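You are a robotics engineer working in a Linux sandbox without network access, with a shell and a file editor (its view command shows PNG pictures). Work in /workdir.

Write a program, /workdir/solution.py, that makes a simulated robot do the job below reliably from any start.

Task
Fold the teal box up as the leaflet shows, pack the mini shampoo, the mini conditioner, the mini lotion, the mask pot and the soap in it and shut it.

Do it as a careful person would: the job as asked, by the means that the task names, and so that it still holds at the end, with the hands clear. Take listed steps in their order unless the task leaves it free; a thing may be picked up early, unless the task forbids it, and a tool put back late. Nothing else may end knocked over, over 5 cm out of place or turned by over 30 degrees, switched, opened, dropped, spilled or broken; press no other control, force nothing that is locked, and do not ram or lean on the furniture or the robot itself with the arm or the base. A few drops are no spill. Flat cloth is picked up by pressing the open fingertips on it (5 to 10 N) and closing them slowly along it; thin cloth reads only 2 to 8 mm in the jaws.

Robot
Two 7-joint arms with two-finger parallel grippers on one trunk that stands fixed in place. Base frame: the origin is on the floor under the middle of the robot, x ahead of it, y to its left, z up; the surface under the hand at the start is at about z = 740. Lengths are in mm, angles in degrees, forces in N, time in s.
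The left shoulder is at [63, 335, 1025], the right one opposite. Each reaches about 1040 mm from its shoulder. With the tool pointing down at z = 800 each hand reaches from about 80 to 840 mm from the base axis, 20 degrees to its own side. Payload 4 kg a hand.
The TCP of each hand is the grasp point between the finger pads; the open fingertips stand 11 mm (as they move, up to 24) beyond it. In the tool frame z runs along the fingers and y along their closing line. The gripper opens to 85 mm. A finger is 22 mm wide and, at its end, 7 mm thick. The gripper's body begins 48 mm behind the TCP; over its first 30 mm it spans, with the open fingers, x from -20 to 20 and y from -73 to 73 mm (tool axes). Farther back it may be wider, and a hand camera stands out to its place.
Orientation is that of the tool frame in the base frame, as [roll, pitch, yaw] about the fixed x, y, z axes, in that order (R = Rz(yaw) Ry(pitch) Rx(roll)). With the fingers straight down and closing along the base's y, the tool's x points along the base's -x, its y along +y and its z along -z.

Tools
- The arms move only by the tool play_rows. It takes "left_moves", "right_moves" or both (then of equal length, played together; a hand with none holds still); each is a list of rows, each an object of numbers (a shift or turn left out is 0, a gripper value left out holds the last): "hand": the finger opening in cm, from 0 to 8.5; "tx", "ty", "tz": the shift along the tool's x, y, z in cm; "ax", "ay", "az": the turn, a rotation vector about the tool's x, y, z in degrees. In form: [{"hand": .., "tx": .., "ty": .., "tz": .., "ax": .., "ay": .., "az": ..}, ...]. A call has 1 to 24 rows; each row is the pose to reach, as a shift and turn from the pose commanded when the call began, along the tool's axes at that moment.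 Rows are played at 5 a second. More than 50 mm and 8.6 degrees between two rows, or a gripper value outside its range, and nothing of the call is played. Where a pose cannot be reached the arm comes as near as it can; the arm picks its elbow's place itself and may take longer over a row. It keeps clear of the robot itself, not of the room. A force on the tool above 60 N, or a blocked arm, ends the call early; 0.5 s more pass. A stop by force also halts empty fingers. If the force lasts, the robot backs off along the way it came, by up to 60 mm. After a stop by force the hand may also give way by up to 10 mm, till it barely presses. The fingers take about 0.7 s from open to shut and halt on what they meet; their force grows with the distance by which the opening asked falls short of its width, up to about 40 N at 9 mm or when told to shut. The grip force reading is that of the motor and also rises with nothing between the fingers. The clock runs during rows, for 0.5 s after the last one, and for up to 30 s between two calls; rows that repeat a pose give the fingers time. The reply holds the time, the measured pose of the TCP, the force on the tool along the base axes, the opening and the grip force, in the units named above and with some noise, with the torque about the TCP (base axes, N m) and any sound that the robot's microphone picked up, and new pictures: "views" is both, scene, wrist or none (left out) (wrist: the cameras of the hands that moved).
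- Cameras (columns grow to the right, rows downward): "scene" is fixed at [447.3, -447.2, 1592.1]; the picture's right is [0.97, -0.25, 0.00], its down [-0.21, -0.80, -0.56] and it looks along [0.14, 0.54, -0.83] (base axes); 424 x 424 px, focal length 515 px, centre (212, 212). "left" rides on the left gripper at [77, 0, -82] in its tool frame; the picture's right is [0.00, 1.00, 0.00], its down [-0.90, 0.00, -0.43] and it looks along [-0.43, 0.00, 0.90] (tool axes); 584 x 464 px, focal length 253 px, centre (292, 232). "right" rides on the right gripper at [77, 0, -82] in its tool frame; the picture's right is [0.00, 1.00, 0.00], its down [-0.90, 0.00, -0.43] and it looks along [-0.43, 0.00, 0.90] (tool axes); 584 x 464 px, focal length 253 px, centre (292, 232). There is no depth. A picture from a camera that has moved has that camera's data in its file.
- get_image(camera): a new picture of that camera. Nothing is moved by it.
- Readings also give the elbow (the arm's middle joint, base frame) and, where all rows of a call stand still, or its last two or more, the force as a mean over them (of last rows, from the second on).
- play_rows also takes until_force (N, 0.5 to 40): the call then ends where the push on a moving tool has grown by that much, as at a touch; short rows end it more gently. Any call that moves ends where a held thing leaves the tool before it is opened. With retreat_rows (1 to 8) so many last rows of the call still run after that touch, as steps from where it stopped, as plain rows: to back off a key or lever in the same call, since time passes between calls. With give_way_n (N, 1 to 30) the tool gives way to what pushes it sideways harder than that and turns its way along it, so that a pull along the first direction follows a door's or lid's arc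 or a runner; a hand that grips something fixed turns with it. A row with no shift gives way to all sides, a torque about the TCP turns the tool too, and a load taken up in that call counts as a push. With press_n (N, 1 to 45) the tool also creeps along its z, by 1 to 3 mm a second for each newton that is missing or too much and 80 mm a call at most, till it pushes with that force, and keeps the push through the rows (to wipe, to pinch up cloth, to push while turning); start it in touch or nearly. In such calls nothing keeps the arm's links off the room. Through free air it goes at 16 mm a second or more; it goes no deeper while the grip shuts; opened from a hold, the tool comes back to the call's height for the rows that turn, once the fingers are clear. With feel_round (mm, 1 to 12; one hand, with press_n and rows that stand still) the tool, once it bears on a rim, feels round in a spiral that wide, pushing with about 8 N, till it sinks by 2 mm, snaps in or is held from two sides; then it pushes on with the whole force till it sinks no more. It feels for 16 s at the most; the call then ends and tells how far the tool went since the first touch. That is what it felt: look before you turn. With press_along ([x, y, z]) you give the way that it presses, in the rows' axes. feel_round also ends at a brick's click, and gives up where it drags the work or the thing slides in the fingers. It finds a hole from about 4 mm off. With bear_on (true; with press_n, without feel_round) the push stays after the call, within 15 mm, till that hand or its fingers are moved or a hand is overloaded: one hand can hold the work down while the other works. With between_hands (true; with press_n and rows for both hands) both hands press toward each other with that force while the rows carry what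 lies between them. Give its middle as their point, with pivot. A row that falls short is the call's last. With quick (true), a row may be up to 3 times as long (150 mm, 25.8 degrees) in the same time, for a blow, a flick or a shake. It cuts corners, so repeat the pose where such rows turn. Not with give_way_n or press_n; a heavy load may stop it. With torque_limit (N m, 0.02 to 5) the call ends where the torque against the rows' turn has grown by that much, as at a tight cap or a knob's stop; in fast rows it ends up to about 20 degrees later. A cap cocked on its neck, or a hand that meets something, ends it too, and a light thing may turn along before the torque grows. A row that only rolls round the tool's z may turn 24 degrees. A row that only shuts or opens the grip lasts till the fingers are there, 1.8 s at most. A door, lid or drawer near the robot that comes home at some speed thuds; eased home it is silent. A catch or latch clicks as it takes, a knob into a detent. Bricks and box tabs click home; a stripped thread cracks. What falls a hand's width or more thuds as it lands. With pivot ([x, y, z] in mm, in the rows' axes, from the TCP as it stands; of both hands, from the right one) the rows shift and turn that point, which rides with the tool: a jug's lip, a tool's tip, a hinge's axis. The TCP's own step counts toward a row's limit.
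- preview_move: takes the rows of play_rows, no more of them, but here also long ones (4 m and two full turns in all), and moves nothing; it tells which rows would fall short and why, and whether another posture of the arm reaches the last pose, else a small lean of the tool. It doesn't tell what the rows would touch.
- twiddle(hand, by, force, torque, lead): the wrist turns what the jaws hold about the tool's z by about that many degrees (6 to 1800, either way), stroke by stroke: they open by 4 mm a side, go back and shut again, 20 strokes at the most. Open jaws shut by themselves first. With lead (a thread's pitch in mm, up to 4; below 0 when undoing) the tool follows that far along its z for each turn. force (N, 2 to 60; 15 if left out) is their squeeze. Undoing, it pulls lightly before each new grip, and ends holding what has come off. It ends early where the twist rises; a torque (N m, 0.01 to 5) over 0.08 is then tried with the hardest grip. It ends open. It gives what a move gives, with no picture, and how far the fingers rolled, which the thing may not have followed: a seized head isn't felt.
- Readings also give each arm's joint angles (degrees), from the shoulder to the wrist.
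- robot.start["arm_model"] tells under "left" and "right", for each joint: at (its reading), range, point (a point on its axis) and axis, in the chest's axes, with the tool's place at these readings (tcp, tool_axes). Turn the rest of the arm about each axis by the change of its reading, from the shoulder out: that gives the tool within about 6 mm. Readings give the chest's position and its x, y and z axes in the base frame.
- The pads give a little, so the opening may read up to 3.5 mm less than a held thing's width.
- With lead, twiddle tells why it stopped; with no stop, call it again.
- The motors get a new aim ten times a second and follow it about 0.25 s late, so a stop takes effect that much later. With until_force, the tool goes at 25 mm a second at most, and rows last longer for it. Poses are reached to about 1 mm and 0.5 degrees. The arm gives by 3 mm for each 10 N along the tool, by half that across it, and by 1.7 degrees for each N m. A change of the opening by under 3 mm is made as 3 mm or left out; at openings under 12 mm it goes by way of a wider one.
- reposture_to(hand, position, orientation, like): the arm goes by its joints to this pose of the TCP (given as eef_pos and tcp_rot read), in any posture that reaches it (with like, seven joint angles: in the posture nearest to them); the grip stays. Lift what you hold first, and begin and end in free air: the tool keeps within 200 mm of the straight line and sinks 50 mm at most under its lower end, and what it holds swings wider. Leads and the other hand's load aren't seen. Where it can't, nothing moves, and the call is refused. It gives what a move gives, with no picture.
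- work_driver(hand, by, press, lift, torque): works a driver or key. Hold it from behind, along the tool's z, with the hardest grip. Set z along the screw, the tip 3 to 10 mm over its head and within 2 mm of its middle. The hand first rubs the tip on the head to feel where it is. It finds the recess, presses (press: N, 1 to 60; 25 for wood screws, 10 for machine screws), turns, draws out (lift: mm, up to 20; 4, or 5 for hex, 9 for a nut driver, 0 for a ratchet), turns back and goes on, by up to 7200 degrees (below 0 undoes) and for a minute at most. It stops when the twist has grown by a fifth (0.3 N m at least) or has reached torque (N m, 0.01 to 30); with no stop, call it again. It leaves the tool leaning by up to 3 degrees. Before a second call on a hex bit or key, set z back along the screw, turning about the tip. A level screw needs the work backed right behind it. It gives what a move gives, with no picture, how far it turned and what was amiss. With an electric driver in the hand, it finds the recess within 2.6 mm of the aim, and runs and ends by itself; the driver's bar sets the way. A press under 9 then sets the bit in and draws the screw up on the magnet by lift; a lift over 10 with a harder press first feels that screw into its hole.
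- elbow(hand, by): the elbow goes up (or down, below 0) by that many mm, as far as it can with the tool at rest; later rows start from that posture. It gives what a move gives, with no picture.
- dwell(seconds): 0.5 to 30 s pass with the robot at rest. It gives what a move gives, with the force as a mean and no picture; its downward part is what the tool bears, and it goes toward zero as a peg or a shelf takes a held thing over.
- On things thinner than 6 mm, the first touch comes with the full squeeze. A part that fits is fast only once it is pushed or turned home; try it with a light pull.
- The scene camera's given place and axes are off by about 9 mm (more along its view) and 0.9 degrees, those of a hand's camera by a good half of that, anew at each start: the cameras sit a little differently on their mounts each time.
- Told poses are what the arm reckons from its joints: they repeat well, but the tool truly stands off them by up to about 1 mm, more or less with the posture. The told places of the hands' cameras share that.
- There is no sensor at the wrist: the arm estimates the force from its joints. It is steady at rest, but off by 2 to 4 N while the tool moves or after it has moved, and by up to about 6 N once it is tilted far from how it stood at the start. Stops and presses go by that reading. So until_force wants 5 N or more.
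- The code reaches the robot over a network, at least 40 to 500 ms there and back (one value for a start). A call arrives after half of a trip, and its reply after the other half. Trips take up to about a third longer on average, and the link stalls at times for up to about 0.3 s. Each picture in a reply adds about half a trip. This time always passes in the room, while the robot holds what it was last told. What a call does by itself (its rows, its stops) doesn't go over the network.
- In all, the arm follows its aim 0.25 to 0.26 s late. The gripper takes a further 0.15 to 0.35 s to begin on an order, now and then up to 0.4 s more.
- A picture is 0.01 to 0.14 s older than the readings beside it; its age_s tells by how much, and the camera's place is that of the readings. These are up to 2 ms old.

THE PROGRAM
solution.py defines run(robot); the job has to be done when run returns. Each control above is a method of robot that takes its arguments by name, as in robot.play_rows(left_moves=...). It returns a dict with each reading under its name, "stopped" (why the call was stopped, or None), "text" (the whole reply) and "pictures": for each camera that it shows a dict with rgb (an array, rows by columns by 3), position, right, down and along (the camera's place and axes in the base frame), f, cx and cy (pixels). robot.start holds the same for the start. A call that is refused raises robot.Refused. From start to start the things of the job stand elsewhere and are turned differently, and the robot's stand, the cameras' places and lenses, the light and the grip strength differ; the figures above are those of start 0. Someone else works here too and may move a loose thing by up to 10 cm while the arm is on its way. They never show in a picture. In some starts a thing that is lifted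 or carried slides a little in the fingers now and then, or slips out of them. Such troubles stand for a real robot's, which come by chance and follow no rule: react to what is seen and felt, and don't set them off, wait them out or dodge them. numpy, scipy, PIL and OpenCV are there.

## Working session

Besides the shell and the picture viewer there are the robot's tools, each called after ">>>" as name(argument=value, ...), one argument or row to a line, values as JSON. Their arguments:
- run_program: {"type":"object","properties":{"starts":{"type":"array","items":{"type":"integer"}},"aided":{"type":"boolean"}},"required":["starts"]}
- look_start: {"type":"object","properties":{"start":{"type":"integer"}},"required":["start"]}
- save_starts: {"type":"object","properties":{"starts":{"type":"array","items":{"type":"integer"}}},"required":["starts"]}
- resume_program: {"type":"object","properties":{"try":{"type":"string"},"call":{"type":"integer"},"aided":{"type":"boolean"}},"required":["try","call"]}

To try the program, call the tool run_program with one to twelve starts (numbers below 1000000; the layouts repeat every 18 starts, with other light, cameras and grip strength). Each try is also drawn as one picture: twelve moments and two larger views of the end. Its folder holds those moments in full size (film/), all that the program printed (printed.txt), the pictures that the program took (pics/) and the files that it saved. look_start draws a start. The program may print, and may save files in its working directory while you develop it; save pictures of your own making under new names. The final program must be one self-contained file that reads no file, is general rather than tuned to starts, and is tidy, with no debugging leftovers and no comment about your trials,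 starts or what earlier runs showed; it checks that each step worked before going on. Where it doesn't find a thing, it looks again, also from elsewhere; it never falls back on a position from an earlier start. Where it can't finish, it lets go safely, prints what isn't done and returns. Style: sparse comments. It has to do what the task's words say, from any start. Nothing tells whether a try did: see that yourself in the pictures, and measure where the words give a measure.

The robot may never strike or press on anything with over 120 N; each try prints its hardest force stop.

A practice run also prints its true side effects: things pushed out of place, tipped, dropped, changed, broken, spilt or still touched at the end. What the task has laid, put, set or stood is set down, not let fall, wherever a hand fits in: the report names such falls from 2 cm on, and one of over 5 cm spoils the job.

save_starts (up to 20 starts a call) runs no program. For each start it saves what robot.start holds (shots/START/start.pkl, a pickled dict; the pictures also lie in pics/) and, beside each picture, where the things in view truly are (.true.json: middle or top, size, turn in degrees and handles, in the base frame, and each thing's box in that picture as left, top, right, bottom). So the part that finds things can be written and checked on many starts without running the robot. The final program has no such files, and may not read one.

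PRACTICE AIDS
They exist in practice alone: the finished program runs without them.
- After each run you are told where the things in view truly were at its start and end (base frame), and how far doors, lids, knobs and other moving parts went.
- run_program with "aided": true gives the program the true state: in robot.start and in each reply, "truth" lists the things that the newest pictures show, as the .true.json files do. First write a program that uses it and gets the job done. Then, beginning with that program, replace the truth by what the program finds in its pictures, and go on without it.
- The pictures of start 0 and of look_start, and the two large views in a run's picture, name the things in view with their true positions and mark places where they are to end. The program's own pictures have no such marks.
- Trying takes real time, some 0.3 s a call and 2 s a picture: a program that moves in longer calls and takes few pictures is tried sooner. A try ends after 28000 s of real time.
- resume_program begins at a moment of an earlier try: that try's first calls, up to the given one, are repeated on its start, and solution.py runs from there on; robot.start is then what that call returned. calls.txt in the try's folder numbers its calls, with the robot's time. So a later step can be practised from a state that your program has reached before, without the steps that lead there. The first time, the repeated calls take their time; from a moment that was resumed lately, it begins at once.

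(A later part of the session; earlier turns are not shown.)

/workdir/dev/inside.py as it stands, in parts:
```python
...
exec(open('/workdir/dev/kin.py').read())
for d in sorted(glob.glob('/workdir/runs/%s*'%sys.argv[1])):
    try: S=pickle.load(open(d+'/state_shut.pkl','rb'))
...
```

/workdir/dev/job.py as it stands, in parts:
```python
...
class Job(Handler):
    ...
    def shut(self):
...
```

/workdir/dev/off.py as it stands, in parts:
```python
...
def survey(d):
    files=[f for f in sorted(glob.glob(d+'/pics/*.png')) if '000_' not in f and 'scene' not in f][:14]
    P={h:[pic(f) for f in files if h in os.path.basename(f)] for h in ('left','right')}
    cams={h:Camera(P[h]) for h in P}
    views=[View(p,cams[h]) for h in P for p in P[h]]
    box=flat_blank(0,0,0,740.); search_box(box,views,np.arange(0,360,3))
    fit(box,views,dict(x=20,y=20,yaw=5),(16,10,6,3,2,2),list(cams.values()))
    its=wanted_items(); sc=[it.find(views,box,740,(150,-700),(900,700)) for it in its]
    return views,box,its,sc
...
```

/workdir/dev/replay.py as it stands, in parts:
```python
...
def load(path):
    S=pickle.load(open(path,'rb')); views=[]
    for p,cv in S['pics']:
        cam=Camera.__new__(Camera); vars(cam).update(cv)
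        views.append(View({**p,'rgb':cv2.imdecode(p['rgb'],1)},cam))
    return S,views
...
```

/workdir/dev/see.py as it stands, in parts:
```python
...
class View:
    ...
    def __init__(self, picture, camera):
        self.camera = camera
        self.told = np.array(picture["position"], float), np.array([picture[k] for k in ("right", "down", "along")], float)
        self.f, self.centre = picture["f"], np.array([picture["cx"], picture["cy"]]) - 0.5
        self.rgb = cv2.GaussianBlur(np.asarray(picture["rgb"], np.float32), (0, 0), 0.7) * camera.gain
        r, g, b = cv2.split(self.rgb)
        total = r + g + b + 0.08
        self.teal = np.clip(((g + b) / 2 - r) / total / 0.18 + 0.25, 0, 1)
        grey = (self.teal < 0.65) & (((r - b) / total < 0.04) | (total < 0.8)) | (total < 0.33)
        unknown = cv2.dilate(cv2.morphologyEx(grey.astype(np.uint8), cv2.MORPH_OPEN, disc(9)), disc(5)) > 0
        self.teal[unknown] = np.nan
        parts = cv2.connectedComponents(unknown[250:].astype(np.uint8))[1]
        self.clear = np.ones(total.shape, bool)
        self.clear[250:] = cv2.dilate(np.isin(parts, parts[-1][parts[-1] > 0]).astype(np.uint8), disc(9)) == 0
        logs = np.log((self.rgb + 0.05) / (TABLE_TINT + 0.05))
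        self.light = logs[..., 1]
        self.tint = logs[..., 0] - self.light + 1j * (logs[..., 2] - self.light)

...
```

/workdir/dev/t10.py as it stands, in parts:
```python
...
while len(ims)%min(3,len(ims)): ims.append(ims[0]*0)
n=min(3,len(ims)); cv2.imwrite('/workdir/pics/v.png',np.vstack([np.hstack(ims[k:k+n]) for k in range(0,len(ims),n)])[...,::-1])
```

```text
truly, at the start (base frame, mm): teal box middle [481.0, 81.0, 741.0], turned 170.0 degrees; mini shampoo middle [652.0, 458.0, 750.0], turned 122.0 degrees; teal box inside top [481.0, 79.0, 743.0], turned 170.0 degrees; mini conditioner middle [334.0, 356.0, 750.0], turned -27.0 degrees; mini lotion middle [648.0, -232.0, 750.0], turned 31.0 degrees; mask pot middle [442.0, 463.0, 751.0], turned 176.0 degrees; soap middle [471.0, -303.0, 750.0], turned 49.0 degrees; teal box left lid wing middle [574.0, -142.0, 741.0], turned to 0.0 degrees (shut 90.0, open 0.0); teal box lid middle [445.0, -115.0, 741.0], turned to 0.0 degrees (shut 90.0, open 0.0); teal box left back ear middle [603.0, -44.0, 741.0], turned to 0.0 degrees (shut 90.0, open 0.0); teal box back wall middle [463.0, -20.0, 741.0], turned to -0.0 degrees (shut 90.0, open 0.0); teal box lid flap middle [429.0, -206.0, 741.0], turned to 0.0 degrees (shut 90.0, open 0.0); teal box inner wall middle [510.0, 238.0, 741.0], turned to -0.0 degrees (shut 90.0, open 0.0); teal box wall top middle [505.0, 210.0, 741.0], turned to -0.0 degrees (shut 90.0, open 0.0); teal box right front ear middle [360.0, 207.0, 741.0], turned to -0.0 degrees (shut 90.0, open 0.0); teal box left side middle [621.0, 56.0, 741.0], turned to 0.0 degrees (shut 90.0, open 0.0)
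truly, at the end (base frame, mm): teal box inside top [493.0, 88.0, 743.0], turned 180.0 degrees; teal box wall top middle [493.0, 163.0, 792.0], turned to 91.7 degrees (shut 90.0, open 0.0); teal box front wall middle [493.0, 166.0, 767.0], turned to 89.4 degrees (shut 90.0, open 0.0); teal box inner wall middle [493.0, 159.0, 767.0], turned to 87.5 degrees (shut 90.0, open 0.0); teal box lid flap middle [493.0, 155.0, 768.0], turned to 85.9 degrees (shut 90.0, open 0.0); teal box lid middle [493.0, 82.0, 791.0], turned to 93.8 degrees (shut 90.0, open 0.0); teal box right lid wing middle [381.0, 85.0, 771.0], turned to 90.6 degrees (shut 90.0, open 0.0); teal box right side middle [376.0, 90.0, 767.0], turned to 89.8 degrees (shut 90.0, open 0.0); teal box back wall middle [493.0, 12.0, 767.0], turned to 87.6 degrees (shut 90.0, open 0.0)
truly, parts that move: teal box left lid wing turns from 90 (shut) to 0 (open) degrees: 0 at the start, 0 to 158.8 on the way, 89.6 at the end; teal box lid turns from 90 (shut) to 0 (open) degrees: 0 at the start, -0.1 to 93.8 on the way, 93.8 at the end; teal box left back ear turns from 90 (shut) to 0 (open) degrees: 0 at the start, -69.1 to 156.5 on the way, 89.5 at the end; teal box back wall turns from 90 (shut) to 0 (open) degrees: -0 at the start, -1.1 to 90.5 on the way, 87.6 at the end; teal box lid flap turns from 90 (shut) to 0 (open) degrees: 0 at the start, 0 to 112.4 on the way, 85.9 at the end; teal box inner wall turns from 90 (shut) to 0 (open) degrees: -0 at the start, -0 to 138.5 on the way, 87.5 at the end; teal box wall top turns from 90 (shut) to 0 (open) degrees: -0 at the start, -0.1 to 94.2 on the way, 91.7 at the end; teal box right front ear turns from 90 (shut) to 0 (open) degrees: -0 at the start, -69.5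 to 163.9 on the way, 89.6 at the end
The box is folded, packed and shut.

start 104: the program ran to its end; ended at 919 s after 570 calls; force stops 0; side effects: none; picture: runs/064_start104/film.png
truly, at the start (base frame, mm): teal box middle [645.0, 68.0, 741.0], turned 167.0 degrees; mini shampoo middle [459.0, 280.0, 750.0], turned 106.0 degrees; teal box inside top [645.0, 66.0, 743.0], turned 167.0 degrees; mini conditioner middle [774.0, 294.0, 750.0], turned 74.0 degrees; mini lotion middle [695.0, -360.0, 750.0], turned 49.0 degrees; mask pot middle [620.0, 355.0, 751.0], turned 5.0 degrees; soap middle [539.0, -349.0, 750.0], turned 80.0 degrees; teal box right front ear middle [529.0, 199.0, 741.0], turned to -0.0 degrees (shut 90.0, open 0.0); teal box right side middle [507.0, 99.0, 741.0], turned to 0.0 degrees (shut 90.0, open 0.0); teal box lid flap middle [581.0, -217.0, 741.0], turned to 0.0 degrees (shut 90.0, open 0.0); teal box right lid wing middle [473.0, -101.0, 741.0], turned to 0.0 degrees (shut 90.0, open 0.0); teal box lid middle [602.0, -126.0, 741.0], turned to 0.0 degrees (shut 90.0, open 0.0); teal box wall top middle [674.0, 196.0, 741.0], turned to -0.0 degrees (shut 90.0, open 0.0); teal box front wall middle [668.0, 168.0, 741.0], turned to -0.0 degrees (shut 90.0, open 0.0); teal box inner wall middle [680.0, 224.0, 741.0], turned to -0.0 degrees (shut 90.0, open 0.0); teal box right back ear middle [484.0, 0.0, 741.0], turned to 0.0 degrees (shut 90.0, open 0.0)
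truly, at the end (base frame, mm): teal box inside top [510.0, 78.0, 743.0], turned -179.0 degrees; teal box wall top middle [509.0, 154.0, 793.0], turned to 88.8 degrees (shut 90.0, open 0.0); teal box front wall middle [509.0, 157.0, 767.0], turned to 89.4 degrees (shut 90.0, open 0.0); teal box inner wall middle [509.0, 150.0, 768.0], turned to 90.4 degrees (shut 90.0, open 0.0); teal box lid flap middle [509.0, 145.0, 769.0], turned to 86.3 degrees (shut 90.0, open 0.0); teal box lid middle [510.0, 73.0, 791.0], turned to 93.4 degrees (shut 90.0, open 0.0); teal box right lid wing middle [398.0, 74.0, 772.0], turned to 90.1 degrees (shut 90.0, open 0.0); teal box right side middle [394.0, 78.0, 767.0], turned to 89.4 degrees (shut 90.0, open 0.0); teal box left side middle [627.0, 82.0, 767.0], turned to 89.4 degrees (shut 90.0, open 0.0); teal box back wall middle [512.0, 2.0, 767.0], turned to 87.6 degrees (shut 90.0, open 0.0)
truly, parts that move: teal box right front ear turns from 90 (shut) to 0 (open) degrees: -0 at the start, -70.2 to 161.3 on the way, 89.6 at the end; teal box right side turns from 90 (shut) to 0 (open) degrees: 0 at the start, -0.1 to 158.5 on the way, 89.4 at the end; teal box lid flap turns from 90 (shut) to 0 (open) degrees: 0 at the start, 0 to 112.1 on the way, 86.3 at the end; teal box right lid wing turns from 90 (shut) to 0 (open) degrees: 0 at the start, 0 to 159.2 on the way, 90.1 at the end; teal box lid turns from 90 (shut) to 0 (open) degrees: 0 at the start, -0.2 to 93.4 on the way, 93.4 at the end; teal box wall top turns from 90 (shut) to 0 (open) degrees: -0 at the start, -0.2 to 91.1 on the way, 88.8 at the end; teal box front wall turns from 90 (shut) to 0 (open) degrees: -0 at the start, -0.2 to 90.5 on the way, 89.4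 at the end; teal box inner wall turns from 90 (shut) to 0 (open) degrees: -0 at the start, -0 to 136.8 on the way, 90.4 at the end
The box is folded, packed and shut.

start 105: the program ran to its end; ended at 1001 s after 596 calls; force stops 0; side effects: none; picture: runs/064_start105/film.png
truly, at the start (base frame, mm): teal box middle [467.0, 4.0, 741.0], turned 171.0 degrees; mini shampoo middle [490.0, 259.0, 750.0], turned 160.0 degrees; teal box inside top [467.0, 2.0, 743.0], turned 171.0 degrees; mini conditioner middle [589.0, 248.0, 750.0], turned -102.0 degrees; mini lotion middle [713.0, -424.0, 750.0], turned 31.0 degrees; mask pot middle [339.0, 216.0, 751.0], turned -103.0 degrees; soap middle [482.0, -406.0, 750.0], turned -176.0 degrees; teal box left lid wing middle [567.0, -216.0, 741.0], turned to 0.0 degrees (shut 90.0, open 0.0); teal box lid middle [437.0, -193.0, 741.0], turned to 0.0 degrees (shut 90.0, open 0.0); teal box inner wall middle [491.0, 161.0, 741.0], turned to -0.0 degrees (shut 90.0, open 0.0); teal box back wall middle [452.0, -98.0, 741.0], turned to -0.0 degrees (shut 90.0, open 0.0); teal box lid flap middle [423.0, -285.0, 741.0], turned to 0.0 degrees (shut 90.0, open 0.0); teal box wall top middle [487.0, 133.0, 741.0], turned to -0.0 degrees (shut 90.0, open 0.0); teal box left back ear middle [592.0, -118.0, 741.0], turned to 0.0 degrees (shut 90.0, open 0.0); teal box front wall middle [482.0, 105.0, 741.0], turned to -0.0 degrees (shut 90.0, open 0.0); teal box right front ear middle [342.0, 126.0, 741.0], turned to -0.0 degrees (shut 90.0, open 0.0)
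truly, at the end (base frame, mm): teal box inside top [457.0, 86.0, 743.0], turned 180.0 degrees; teal box wall top middle [458.0, 161.0, 793.0], turned to 88.5 degrees (shut 90.0, open 0.0); teal box front wall middle [458.0, 165.0, 767.0], turned to 89.4 degrees (shut 90.0, open 0.0); teal box inner wall middle [458.0, 157.0, 768.0], turned to 90.7 degrees (shut 90.0, open 0.0); teal box lid flap middle [458.0, 153.0, 770.0], turned to 86.7 degrees (shut 90.0, open 0.0); teal box lid middle [457.0, 81.0, 792.0], turned to 93.1 degrees (shut 90.0, open 0.0); teal box right side middle [341.0, 88.0, 767.0], turned to 89.6 degrees (shut 90.0, open 0.0); teal box left lid wing middle [569.0, 83.0, 772.0], turned to 89.8 degrees (shut 90.0, open 0.0); teal box left side middle [574.0, 87.0, 767.0], turned to 89.4 degrees (shut 90.0, open 0.0); teal box back wall middle [457.0, 10.0, 767.0], turned to 87.6 degrees (shut 90.0, open 0.0)
truly, parts that move: teal box left lid wing turns from 90 (shut) to 0 (open) degrees: 0 at the start, 0 to 158.7 on the way, 89.8 at the end; teal box lid turns from 90 (shut) to 0 (open) degrees: 0 at the start, -0.5 to 93.1 on the way, 93.1 at the end; teal box inner wall turns from 90 (shut) to 0 (open) degrees: -0 at the start, -0 to 138.5 on the way, 90.7 at the end; teal box back wall turns from 90 (shut) to 0 (open) degrees: -0 at the start, -0.7 to 90.5 on the way, 87.6 at the end; teal box lid flap turns from 90 (shut) to 0 (open) degrees: 0 at the start, 0 to 111.7 on the way, 86.7 at the end; teal box wall top turns from 90 (shut) to 0 (open) degrees: -0 at the start, -0.1 to 90.6 on the way, 88.5 at the end; teal box left back ear turns from 90 (shut) to 0 (open) degrees: 0 at the start, -69 to 155.5 on the way, 89.4 at the end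; teal box front wall turns from 90 (shut) to 0 (open) degrees: -0 at the start, -0.2 to 90.5 on the way, 89.4 at the end
The box is folded, packed and shut.

start 106: the program ran to its end; ended at 936 s after 547 calls; force stops 0; side effects: none; picture: runs/064_start106/film.png
truly, at the start (base frame, mm): teal box middle [461.0, 36.0, 741.0], turned 18.0 degrees; mini shampoo middle [616.0, 511.0, 750.0], turned 77.0 degrees; teal box inside top [460.0, 38.0, 743.0], turned 18.0 degrees; mini conditioner middle [316.0, 460.0, 750.0], turned 149.0 degrees; mini lotion middle [555.0, -266.0, 750.0], turned -82.0 degrees; mask pot middle [578.0, 344.0, 751.0], turned 94.0 degrees; soap middle [433.0, -299.0, 750.0], turned 125.0 degrees; teal box right lid wing middle [524.0, 269.0, 741.0], turned to 0.0 degrees (shut 90.0, open 0.0); teal box wall top middle [501.0, -88.0, 741.0], turned to -0.0 degrees (shut 90.0, open 0.0); teal box front wall middle [492.0, -61.0, 741.0], turned to -0.0 degrees (shut 90.0, open 0.0); teal box inner wall middle [510.0, -115.0, 741.0], turned to -0.0 degrees (shut 90.0, open 0.0); teal box left front ear middle [357.0, -105.0, 741.0], turned to -0.0 degrees (shut 90.0, open 0.0); teal box lid flap middle [371.0, 314.0, 741.0], turned to 0.0 degrees (shut 90.0, open 0.0); teal box right back ear middle [565.0, 177.0, 741.0], turned to 0.0 degrees (shut 90.0, open 0.0); teal box left side middle [325.0, -7.0, 741.0], turned to 0.0 degrees (shut 90.0, open 0.0); teal box lid middle [400.0, 226.0, 741.0], turned to 0.0 degrees (shut 90.0, open 0.0)
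truly, at the end (base frame, mm): teal box inside top [457.0, -81.0, 743.0], turned 1.0 degrees; teal box wall top middle [459.0, -156.0, 793.0], turned to 88.9 degrees (shut 90.0, open 0.0); teal box front wall middle [459.0, -160.0, 767.0], turned to 89.4 degrees (shut 90.0, open 0.0); teal box inner wall middle [459.0, -153.0, 768.0], turned to 90.3 degrees (shut 90.0, open 0.0); teal box lid flap middle [459.0, -148.0, 769.0], turned to 86.6 degrees (shut 90.0, open 0.0); teal box lid middle [457.0, -76.0, 792.0], turned to 93.1 degrees (shut 90.0, open 0.0); teal box left lid wing middle [346.0, -80.0, 772.0], turned to 90.6 degrees (shut 90.0, open 0.0); teal box left side middle [341.0, -85.0, 767.0], turned to 89.8 degrees (shut 90.0, open 0.0); teal box right lid wing middle [570.0, -77.0, 772.0], turned to 89.4 degrees (shut 90.0, open 0.0); teal box right side middle [574.0, -81.0, 767.0], turned to 90.2 degrees (shut 90.0, open 0.0); teal box back wall middle [456.0, -5.0, 767.0], turned to 87.6 degrees (shut 90.0, open 0.0); leaflet middle [819.0, 219.0, 873.0], turned -83.0 degrees
truly, parts that move: teal box right lid wing turns from 90 (shut) to 0 (open) degrees: 0 at the start, 0 to 157.7 on the way, 89.4 at the end; teal box wall top turns from 90 (shut) to 0 (open) degrees: -0 at the start, -0.2 to 91.7 on the way, 88.9 at the end; teal box front wall turns from 90 (shut) to 0 (open) degrees: -0 at the start, -0.2 to 90.6 on the way, 89.4 at the end; teal box inner wall turns from 90 (shut) to 0 (open) degrees: -0 at the start, -0 to 138.2 on the way, 90.3 at the end; teal box left front ear turns from 90 (shut) to 0 (open) degrees: -0 at the start, -71.3 to 159.3 on the way, 89.6 at the end; teal box lid flap turns from 90 (shut) to 0 (open) degrees: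 0 at the start, 0 to 111.5 on the way, 86.6 at the end; teal box right back ear turns from 90 (shut) to 0 (open) degrees: 0 at the start, -72.7 to 155.1 on the way, 89.5 at the end; teal box left side turns from 90 (shut) to 0 (open) degrees: 0 at the start, 0 to 158.8 on the way, 89.8 at the end
The box is folded, packed and shut.

start 107: the program ran to its end; ended at 1122 s after 569 calls; force stops 0; side effects: none; picture: runs/064_start107/film.png
truly, at the start (base frame, mm): teal box middle [587.0, 17.0, 741.0], turned -166.0 degrees; mini shampoo middle [643.0, 267.0, 750.0], turned -81.0 degrees; teal box inside top [587.0, 15.0, 743.0], turned -166.0 degrees; mini conditioner middle [639.0, 374.0, 750.0], turned 163.0 degrees; mini lotion middle [602.0, -453.0, 750.0], turned -162.0 degrees; mask pot middle [546.0, 279.0, 751.0], turned 130.0 degrees; soap middle [446.0, -328.0, 750.0], turned 148.0 degrees; teal box right lid wing middle [508.0, -211.0, 741.0], turned to 0.0 degrees (shut 90.0, open 0.0); teal box right back ear middle [473.0, -116.0, 741.0], turned to 0.0 degrees (shut 90.0, open 0.0); teal box inner wall middle [548.0, 171.0, 741.0], turned to -0.0 degrees (shut 90.0, open 0.0); teal box lid middle [635.0, -177.0, 741.0], turned to 0.0 degrees (shut 90.0, open 0.0); teal box wall top middle [555.0, 144.0, 741.0], turned to -0.0 degrees (shut 90.0, open 0.0); teal box front wall middle [562.0, 116.0, 741.0], turned to -0.0 degrees (shut 90.0, open 0.0); teal box lid flap middle [657.0, -266.0, 741.0], turned to 0.0 degrees (shut 90.0, open 0.0); teal box back wall middle [611.0, -83.0, 741.0], turned to -0.0 degrees (shut 90.0, open 0.0); teal box right front ear middle [424.0, 82.0, 741.0], turned to -0.0 degrees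 (shut 90.0, open 0.0)
truly, at the end (base frame, mm): teal box inside top [513.0, 92.0, 743.0], turned -180.0 degrees; teal box wall top middle [513.0, 168.0, 793.0], turned to 89.7 degrees (shut 90.0, open 0.0); teal box front wall middle [513.0, 171.0, 767.0], turned to 89.4 degrees (shut 90.0, open 0.0); teal box inner wall middle [513.0, 164.0, 768.0], turned to 89.5 degrees (shut 90.0, open 0.0); teal box lid flap middle [513.0, 159.0, 769.0], turned to 86.3 degrees (shut 90.0, open 0.0); teal box lid middle [513.0, 87.0, 791.0], turned to 93.4 degrees (shut 90.0, open 0.0); teal box right lid wing middle [402.0, 89.0, 772.0], turned to 90.5 degrees (shut 90.0, open 0.0); teal box right side middle [397.0, 93.0, 767.0], turned to 90.3 degrees (shut 90.0, open 0.0); teal box back wall middle [514.0, 17.0, 767.0], turned to 87.6 degrees (shut 90.0, open 0.0)
truly, parts that move: teal box right lid wing turns from 90 (shut) to 0 (open) degrees: 0 at the start, -0.1 to 158.3 on the way, 90.5 at the end; teal box right back ear turns from 90 (shut) to 0 (open) degrees: 0 at the start, -71.9 to 156.4 on the way, 89.5 at the end; teal box inner wall turns from 90 (shut) to 0 (open) degrees: -0 at the start, -0 to 138.2 on the way, 89.5 at the end; teal box lid turns from 90 (shut) to 0 (open) degrees: 0 at the start, -0.1 to 93.4 on the way, 93.4 at the end; teal box wall top turns from 90 (shut) to 0 (open) degrees: -0 at the start, -0.2 to 92.2 on the way, 89.7 at the end; teal box front wall turns from 90 (shut) to 0 (open) degrees: -0 at the start, -0.2 to 90.6 on the way, 89.4 at the end; teal box lid flap turns from 90 (shut) to 0 (open) degrees: 0 at the start, 0 to 111.8 on the way, 86.3 at the end; teal box back wall turns from 90 (shut) to 0 (open) degrees: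 -0 at the start, -0.3 to 90.5 on the way, 87.6 at the end
The box is folded, packed and shut.

start 108: the program ran to its end; ended at 906 s after 559 calls; force stops 0; side effects: none; picture: runs/064_start108/film.png
truly, at the start (base frame, mm): teal box middle [552.0, 200.0, 741.0], turned -173.0 degrees; mini shampoo middle [619.0, 455.0, 750.0], turned 78.0 degrees; teal box inside top [552.0, 198.0, 743.0], turned -173.0 degrees; mini conditioner middle [503.0, 464.0, 750.0], turned -15.0 degrees; mini lotion middle [685.0, -203.0, 750.0], turned -99.0 degrees; mask pot middle [412.0, 461.0, 751.0], turned 54.0 degrees; soap middle [554.0, -186.0, 750.0], turned -64.0 degrees; teal box inner wall middle [532.0, 358.0, 741.0], turned to -0.0 degrees (shut 90.0, open 0.0); teal box wall top middle [536.0, 330.0, 741.0], turned to -0.0 degrees (shut 90.0, open 0.0); teal box front wall middle [539.0, 302.0, 741.0], turned to -0.0 degrees (shut 90.0, open 0.0); teal box right front ear middle [398.0, 285.0, 741.0], turned to -0.0 degrees (shut 90.0, open 0.0); teal box left front ear middle [680.0, 319.0, 741.0], turned to -0.0 degrees (shut 90.0, open 0.0); teal box right side middle [411.0, 183.0, 741.0], turned to 0.0 degrees (shut 90.0, open 0.0); teal box right lid wing middle [446.0, -17.0, 741.0], turned to 0.0 degrees (shut 90.0, open 0.0); teal box lid flap middle [587.0, -90.0, 741.0], turned to 0.0 degrees (shut 90.0, open 0.0); teal box lid middle [576.0, 2.0, 741.0], turned to 0.0 degrees (shut 90.0, open 0.0)
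truly, at the end (base frame, mm): teal box inside top [461.0, 83.0, 743.0], turned 180.0 degrees; teal box wall top middle [462.0, 159.0, 793.0], turned to 88.5 degrees (shut 90.0, open 0.0); teal box front wall middle [462.0, 162.0, 767.0], turned to 89.4 degrees (shut 90.0, open 0.0); teal box inner wall middle [461.0, 155.0, 768.0], turned to 90.7 degrees (shut 90.0, open 0.0); teal box lid flap middle [461.0, 150.0, 769.0], turned to 86.4 degrees (shut 90.0, open 0.0); teal box lid middle [461.0, 78.0, 791.0], turned to 93.3 degrees (shut 90.0, open 0.0); teal box right lid wing middle [349.0, 81.0, 772.0], turned to 91.2 degrees (shut 90.0, open 0.0); teal box right side middle [344.0, 86.0, 767.0], turned to 89.4 degrees (shut 90.0, open 0.0); teal box left lid wing middle [574.0, 80.0, 772.0], turned to 88.2 degrees (shut 90.0, open 0.0); teal box left side middle [578.0, 84.0, 767.0], turned to 89.4 degrees (shut 90.0, open 0.0); teal box back wall middle [461.0, 7.0, 767.0], turned to 87.6 degrees (shut 90.0, open 0.0)
truly, parts that move: teal box inner wall turns from 90 (shut) to 0 (open) degrees: -0 at the start, -0 to 136.6 on the way, 90.7 at the end; teal box wall top turns from 90 (shut) to 0 (open) degrees: -0 at the start, -0.2 to 90.3 on the way, 88.5 at the end; teal box front wall turns from 90 (shut) to 0 (open) degrees: -0 at the start, -0.2 to 90.6 on the way, 89.4 at the end; teal box right front ear turns from 90 (shut) to 0 (open) degrees: -0 at the start, -71.9 to 160.6 on the way, 89.6 at the end; teal box left front ear turns from 90 (shut) to 0 (open) degrees: -0 at the start, -68.7 to 163.4 on the way, 89.6 at the end; teal box right side turns from 90 (shut) to 0 (open) degrees: 0 at the start, -0.3 to 159 on the way, 89.4 at the end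; teal box right lid wing turns from 90 (shut) to 0 (open) degrees: 0 at the start, -0.1 to 161.6 on the way, 91.2 at the end; teal box lid flap turns from 90 (shut) to 0 (open) degrees: 0 at the start, -0.1 to 111.6 on the way, 86.4 at the end
The box is folded, packed and shut.

start 109: the program ran to its end; ended at 1006 s after 562 calls; force stops 0; side effects: none; picture: runs/064_start109/film.png
truly, at the start (base frame, mm): teal box middle [515.0, -22.0, 741.0], turned 178.0 degrees; mini shampoo middle [609.0, 354.0, 750.0], turned 163.0 degrees; teal box inside top [515.0, -23.0, 743.0], turned 178.0 degrees; mini conditioner middle [510.0, 297.0, 750.0], turned 169.0 degrees; mini lotion middle [466.0, -476.0, 750.0], turned -17.0 degrees; mask pot middle [331.0, 176.0, 751.0], turned 122.0 degrees; soap middle [395.0, -389.0, 750.0], turned -13.0 degrees; teal box inner wall middle [521.0, 138.0, 741.0], turned to -0.0 degrees (shut 90.0, open 0.0); teal box wall top middle [520.0, 110.0, 741.0], turned to -0.0 degrees (shut 90.0, open 0.0); teal box front wall middle [519.0, 81.0, 741.0], turned to -0.0 degrees (shut 90.0, open 0.0); teal box lid middle [507.0, -221.0, 741.0], turned to 0.0 degrees (shut 90.0, open 0.0); teal box lid flap middle [503.0, -313.0, 741.0], turned to 0.0 degrees (shut 90.0, open 0.0); teal box right front ear middle [377.0, 87.0, 741.0], turned to -0.0 degrees (shut 90.0, open 0.0); teal box left front ear middle [661.0, 75.0, 741.0], turned to -0.0 degrees (shut 90.0, open 0.0); teal box back wall middle [511.0, -124.0, 741.0], turned to -0.0 degrees (shut 90.0, open 0.0); teal box right lid wing middle [375.0, -219.0, 741.0], turned to 0.0 degrees (shut 90.0, open 0.0)
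truly, at the end (base frame, mm): teal box inside top [458.0, 76.0, 743.0], turned 180.0 degrees; teal box wall top middle [459.0, 151.0, 793.0], turned to 87.6 degrees (shut 90.0, open 0.0); teal box front wall middle [459.0, 154.0, 767.0], turned to 89.4 degrees (shut 90.0, open 0.0); teal box lid flap middle [459.0, 143.0, 767.0], turned to 85.9 degrees (shut 90.0, open 0.0); teal box lid middle [458.0, 70.0, 791.0], turned to 93.9 degrees (shut 90.0, open 0.0); teal box right side middle [342.0, 78.0, 767.0], turned to 89.5 degrees (shut 90.0, open 0.0); teal box left lid wing middle [571.0, 73.0, 771.0], turned to 89.2 degrees (shut 90.0, open 0.0); teal box left side middle [575.0, 77.0, 767.0], turned to 89.5 degrees (shut 90.0, open 0.0); teal box back wall middle [458.0, 0.0, 767.0], turned to 87.6 degrees (shut 90.0, open 0.0)
truly, parts that move: teal box inner wall turns from 90 (shut) to 0 (open) degrees: -0 at the start, -0 to 136.3 on the way, 91.6 at the end; teal box wall top turns from 90 (shut) to 0 (open) degrees: -0 at the start, -0.1 to 89.7 on the way, 87.6 at the end; teal box front wall turns from 90 (shut) to 0 (open) degrees: -0 at the start, -0.2 to 90.5 on the way, 89.4 at the end; teal box lid turns from 90 (shut) to 0 (open) degrees: 0 at the start, -3.8 to 93.9 on the way, 93.9 at the end; teal box lid flap turns from 90 (shut) to 0 (open) degrees: 0 at the start, 0 to 112.2 on the way, 85.9 at the end; teal box right front ear turns from 90 (shut) to 0 (open) degrees: -0 at the start, -70.5 to 163.9 on the way, 89.6 at the end; teal box left front ear turns from 90 (shut) to 0 (open) degrees: -0 at the start, -69.1 to 160.5 on the way, 89.6 at the end; teal box back wall turns from 90 (shut) to 0 (open) degrees: -0 at the start, -0.2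 to 90.5 on the way, 87.6 at the end
The box is folded, packed and shut.

start 110: the program ran to its end; ended at 909 s after 564 calls; force stops 0; side effects: none; picture: runs/064_start110/film.png
truly, at the start (base frame, mm): teal box middle [426.0, 100.0, 741.0], turned -177.0 degrees; mini shampoo middle [452.0, 327.0, 750.0], turned 76.0 degrees; teal box inside top [426.0, 99.0, 743.0], turned -177.0 degrees; mini conditioner middle [404.0, 433.0, 750.0], turned 88.0 degrees; mini lotion middle [520.0, -354.0, 750.0], turned -120.0 degrees; mask pot middle [585.0, 470.0, 751.0], turned 94.0 degrees; soap middle [369.0, -317.0, 750.0], turned -12.0 degrees; teal box lid middle [437.0, -98.0, 741.0], turned to 0.0 degrees (shut 90.0, open 0.0); teal box back wall middle [432.0, -2.0, 741.0], turned to -0.0 degrees (shut 90.0, open 0.0); teal box lid flap middle [443.0, -191.0, 741.0], turned to 0.0 degrees (shut 90.0, open 0.0); teal box inner wall middle [417.0, 260.0, 741.0], turned to -0.0 degrees (shut 90.0, open 0.0); teal box left lid wing middle [569.0, -94.0, 741.0], turned to 0.0 degrees (shut 90.0, open 0.0); teal box wall top middle [418.0, 231.0, 741.0], turned to -0.0 degrees (shut 90.0, open 0.0); teal box front wall middle [420.0, 203.0, 741.0], turned to -0.0 degrees (shut 90.0, open 0.0); teal box right lid wing middle [306.0, -109.0, 741.0], turned to 0.0 degrees (shut 90.0, open 0.0); teal box left back ear middle [574.0, 7.0, 741.0], turned to 0.0 degrees (shut 90.0, open 0.0)
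truly, at the end (base frame, mm): teal box inside top [439.0, 83.0, 743.0], turned 179.0 degrees; teal box wall top middle [440.0, 158.0, 793.0], turned to 88.1 degrees (shut 90.0, open 0.0); teal box front wall middle [440.0, 161.0, 767.0], turned to 89.4 degrees (shut 90.0, open 0.0); teal box inner wall middle [440.0, 154.0, 768.0], turned to 91.1 degrees (shut 90.0, open 0.0); teal box lid flap middle [440.0, 150.0, 768.0], turned to 86.1 degrees (shut 90.0, open 0.0); teal box lid middle [439.0, 77.0, 791.0], turned to 93.6 degrees (shut 90.0, open 0.0); teal box right lid wing middle [327.0, 82.0, 771.0], turned to 91.0 degrees (shut 90.0, open 0.0); teal box right side middle [322.0, 86.0, 767.0], turned to 89.5 degrees (shut 90.0, open 0.0); teal box left lid wing middle [551.0, 78.0, 771.0], turned to 89.7 degrees (shut 90.0, open 0.0); teal box left side middle [556.0, 83.0, 767.0], turned to 89.5 degrees (shut 90.0, open 0.0); teal box back wall middle [438.0, 7.0, 767.0], turned to 87.6 degrees (shut 90.0, open 0.0)
truly, parts that move: teal box lid turns from 90 (shut) to 0 (open) degrees: 0 at the start, -0.2 to 93.6 on the way, 93.6 at the end; teal box back wall turns from 90 (shut) to 0 (open) degrees: -0 at the start, -0.2 to 90.5 on the way, 87.6 at the end; teal box lid flap turns from 90 (shut) to 0 (open) degrees: 0 at the start, 0 to 113 on the way, 86.1 at the end; teal box inner wall turns from 90 (shut) to 0 (open) degrees: -0 at the start, -0 to 139.9 on the way, 91.1 at the end; teal box left lid wing turns from 90 (shut) to 0 (open) degrees: 0 at the start, 0 to 158.8 on the way, 89.7 at the end; teal box wall top turns from 90 (shut) to 0 (open) degrees: -0 at the start, -0.1 to 90.5 on the way, 88.1 at the end; teal box front wall turns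 from 90 (shut) to 0 (open) degrees: -0 at the start, -0.2 to 90.5 on the way, 89.4 at the end; teal box right lid wing turns from 90 (shut) to 0 (open) degrees: 0 at the start, 0 to 160.9 on the way, 91 at the end
The box is folded, packed and shut.

start 113: the program ran to its end; ended at 1012 s after 578 calls; force stops 0; side effects: none; picture: runs/064_start113/film.png
truly, at the start (base frame, mm): teal box middle [477.0, -3.0, 741.0], turned -157.0 degrees; mini shampoo middle [318.0, 300.0, 750.0], turned 1.0 degrees; teal box inside top [478.0, -4.0, 743.0], turned -157.0 degrees; mini conditioner middle [411.0, 338.0, 750.0], turned 69.0 degrees; mini lotion middle [709.0, -354.0, 750.0], turned -16.0 degrees; mask pot middle [587.0, 371.0, 751.0], turned -88.0 degrees; teal box lid middle [555.0, -186.0, 741.0], turned to 0.0 degrees (shut 90.0, open 0.0); teal box back wall middle [517.0, -97.0, 741.0], turned to -0.0 degrees (shut 90.0, open 0.0); teal box right lid wing middle [435.0, -241.0, 741.0], turned to 0.0 degrees (shut 90.0, open 0.0); teal box lid flap middle [591.0, -271.0, 741.0], turned to 0.0 degrees (shut 90.0, open 0.0); teal box right back ear middle [386.0, -152.0, 741.0], turned to 0.0 degrees (shut 90.0, open 0.0); teal box left lid wing middle [677.0, -138.0, 741.0], turned to 0.0 degrees (shut 90.0, open 0.0); teal box left front ear middle [567.0, 147.0, 741.0], turned to -0.0 degrees (shut 90.0, open 0.0); teal box left back ear middle [647.0, -41.0, 741.0], turned to 0.0 degrees (shut 90.0, open 0.0); teal box inner wall middle [414.0, 144.0, 741.0], turned to -0.0 degrees (shut 90.0, open 0.0); teal box wall top middle [425.0, 118.0, 741.0], turned to -0.0 degrees (shut 90.0, open 0.0)
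truly, at the end (base frame, mm): teal box inside top [452.0, 76.0, 743.0], turned -179.0 degrees; teal box wall top middle [451.0, 152.0, 793.0], turned to 88.0 degrees (shut 90.0, open 0.0); teal box front wall middle [450.0, 155.0, 767.0], turned to 89.4 degrees (shut 90.0, open 0.0); teal box lid flap middle [451.0, 143.0, 769.0], turned to 86.6 degrees (shut 90.0, open 0.0); teal box lid middle [452.0, 71.0, 792.0], turned to 93.2 degrees (shut 90.0, open 0.0); teal box right side middle [335.0, 77.0, 767.0], turned to 89.4 degrees (shut 90.0, open 0.0); teal box left side middle [568.0, 80.0, 767.0], turned to 89.4 degrees (shut 90.0, open 0.0); teal box back wall middle [453.0, 0.0, 767.0], turned to 87.6 degrees (shut 90.0, open 0.0)
truly, parts that move: teal box lid turns from 90 (shut) to 0 (open) degrees: 0 at the start, -0.2 to 93.2 on the way, 93.2 at the end; teal box back wall turns from 90 (shut) to 0 (open) degrees: -0 at the start, -1 to 90.5 on the way, 87.6 at the end; teal box right lid wing turns from 90 (shut) to 0 (open) degrees: 0 at the start, 0 to 162 on the way, 91.8 at the end; teal box lid flap turns from 90 (shut) to 0 (open) degrees: 0 at the start, 0 to 111.6 on the way, 86.6 at the end; teal box right back ear turns from 90 (shut) to 0 (open) degrees: 0 at the start, -69.6 to 158.9 on the way, 89.5 at the end; teal box left lid wing turns from 90 (shut) to 0 (open) degrees: 0 at the start, 0 to 158.8 on the way, 90.1 at the end; teal box left front ear turns from 90 (shut) to 0 (open) degrees: -0 at the start, -67.4 to 163.2 on the way, 89.6 at the end; teal box left back ear turns from 90 (shut) to 0 (open) degrees: 0 at the start, -67.4 to 158.1 on the way, 89.5 at the end
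The box is folded, packed and shut.
```

```bash
cd /workdir/dev; cat > insides.py <<'EOF'
"""insides.py RUN : the last two pictures looking into each box before it is shut."""
import sys,glob,json,cv2,os,numpy as np
ims=[]
for d in sorted(glob.glob('/workdir/runs/%s*'%sys.argv[1])):
    files=[f for f in sorted(glob.glob(d+'/pics/*.png')) if 'scene' not in f]
    best=None
    for f in files:
        j=json.load(open(f[:-3]+'json')); p=np.array(j['position']); a=np.array(j['along'])
        if a[0]<-0.35 and abs(a[1])<0.1 and abs(p[2]-(740+135+11+82))<8: best=f
    im=cv2.imread(best)[0:330,92:492].copy()
    cv2.putText(im,d.split('start')[1]+' '+os.path.basename(best),(5,20),0,0.6,(0,0,255),2); ims.append(im)
while len(ims)%4: ims.append(ims[0]*0)
cv2.imwrite('/workdir/pics/v.png',np.vstack([np.hstack(ims[k:k+4]) for k in range(0,len(ims),4)]))
EOF
python3 insides.py 064; ls ../runs/064_start100/pics | tail -30 | tr '\n' ' '; cp ../solution.py old/solution_064.py; mkdir -p old/v64; cp kin.py rig.py carton.py see.py items.py fold.py job.py main.py old/v64/
```

```text
487_left.json 487_left.png 490_right.json 490_right.png 499_left.json 499_left.png 500_right.json 500_right.png 508_right.json 508_right.png 510_right.json 510_right.png 512_right.json 512_right.png 516_left.json 516_left.png 517_right.json 517_right.png 529_left.json 529_left.png 530_right.json 530_right.png 565_left.json 565_left.png 566_right.json 566_right.png 573_left.json 573_left.png 574_right.json 574_right.png 
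```

View /workdir/pics/v.png

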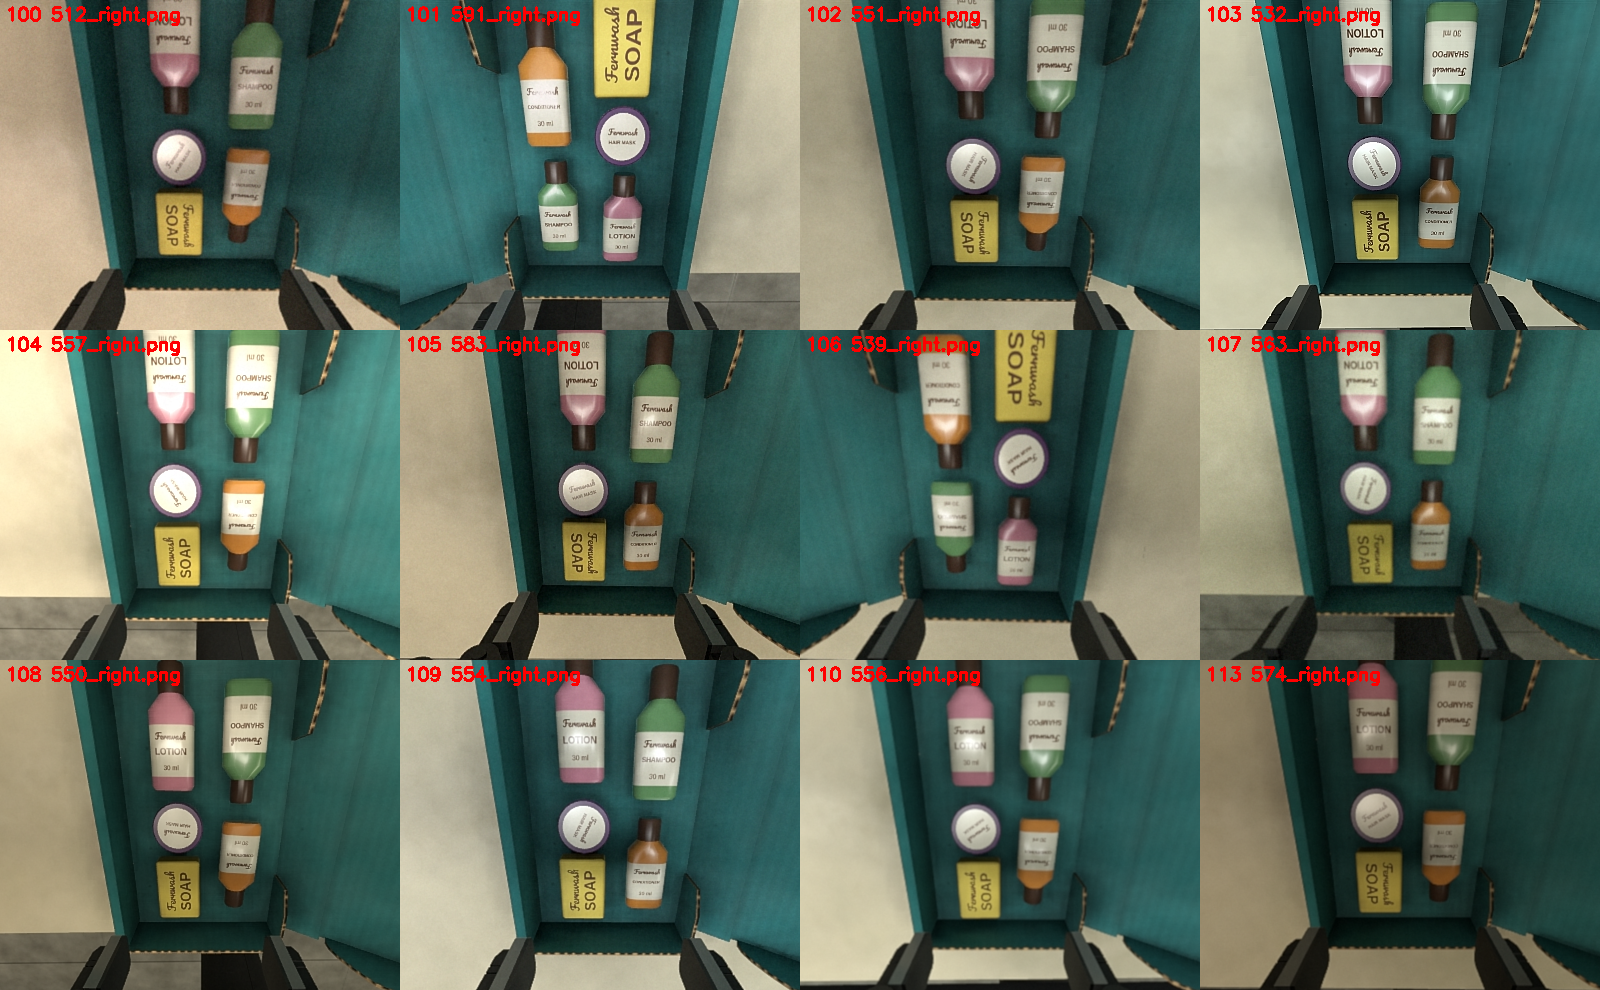

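View /workdir/runs/064_start100/film.png

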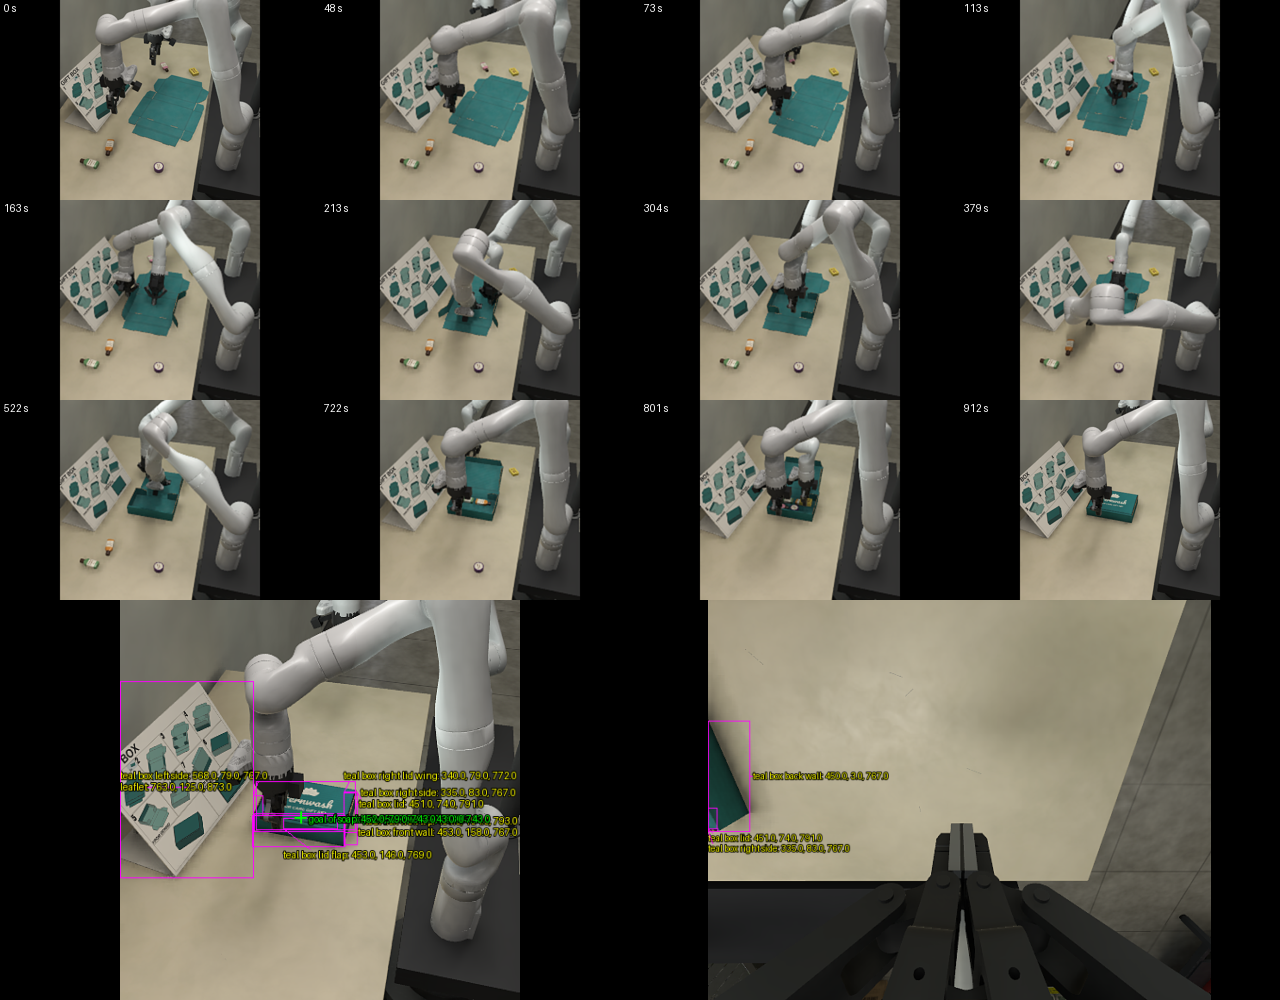

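```bash
cd /workdir/runs/064_start100; ls film; tail -75 calls.txt | cut -c1-110 | awk 'NR%1==0' | head -80; python3 - <<'EOF'
import cv2,numpy as np,glob
fs=['pics/%s.png'%n for n in '512_right 516_left 517_right 529_left 530_right 565_left 566_right 573_left 574_right'.split()]
ims=[]
for f in fs:
    im=cv2.imread(f); cv2.putText(im,f,(5,20),0,0.7,(0,0,255),2); ims.append(im)
cv2.imwrite('/workdir/pics/v.png',np.vstack([np.hstack(ims[k:k+3]) for k in range(0,9,3)]))
EOF
```

```text
00_0s.png
01_48s.png
02_73s.png
03_113s.png
04_163s.png
05_213s.png
06_304s.png
07_379s.png
08_522s.png
09_722s.png
10_801s.png
11_912s.png
448 797.2 s play_rows
449 799.7 s play_rows
450 799.9 s get_image
451 800.1 s get_image
452 801.2 s play_rows
453 804.4 s play_rows
454 805.6 s play_rows
455 807.2 s play_rows
456 809.1 s play_rows
457 810.4 s play_rows
458 810.6 s get_image
459 811.7 s play_rows
460 811.9 s get_image
461 813.0 s play_rows
462 813.2 s get_image
463 815.0 s play_rows
464 818.5 s play_rows
465 819.3 s play_rows
466 819.5 s get_image
467 819.7 s get_image
468 823.2 s play_rows
469 824.1 s play_rows
470 825.3 s play_rows
471 826.8 s play_rows
472 827.9 s play_rows
473 829.3 s play_rows
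474 830.4 s play_rows
475 831.9 s play_rows
476 832.9 s play_rows
477 835.0 s play_rows
478 836.8 s play_rows
479 836.9 s get_image
480 837.2 s get_image
481 841.7 s play_rows
482 842.8 s play_rows
483 847.5 s play_rows
484 848.3 s play_rows
485 853.8 s play_rows
486 857.1 s play_rows
487 858.6 s play_rows
488 861.0 s play_rows
489 862.2 s play_rows
490 863.7 s play_rows
491 865.0 s play_rows
492 866.4 s play_rows
493 868.1 s play_rows
494 869.2 s play_rows
495 870.2 s play_rows
496 871.3 s play_rows
497 872.2 s play_rows
498 873.0 s play_rows
499 874.1 s play_rows
500 875.2 s play_rows
501 876.2 s play_rows
502 877.1 s play_rows
503 878.1 s play_rows
504 879.7 s play_rows
505 882.0 s play_rows
506 885.6 s dwell
507 887.3 s play_rows
508 888.8 s play_rows
509 890.2 s play_rows
510 892.4 s play_rows
511 897.1 s play_rows
512 898.0 s play_rows
513 898.1 s get_image
514 898.4 s get_image
515 900.9 s play_rows
516 903.1 s play_rows
517 905.8 s dwell
518 907.2 s play_rows
519 910.6 s play_rows
520 911.5 s play_rows
521 911.7 s get_image
522 911.9 s get_image
```

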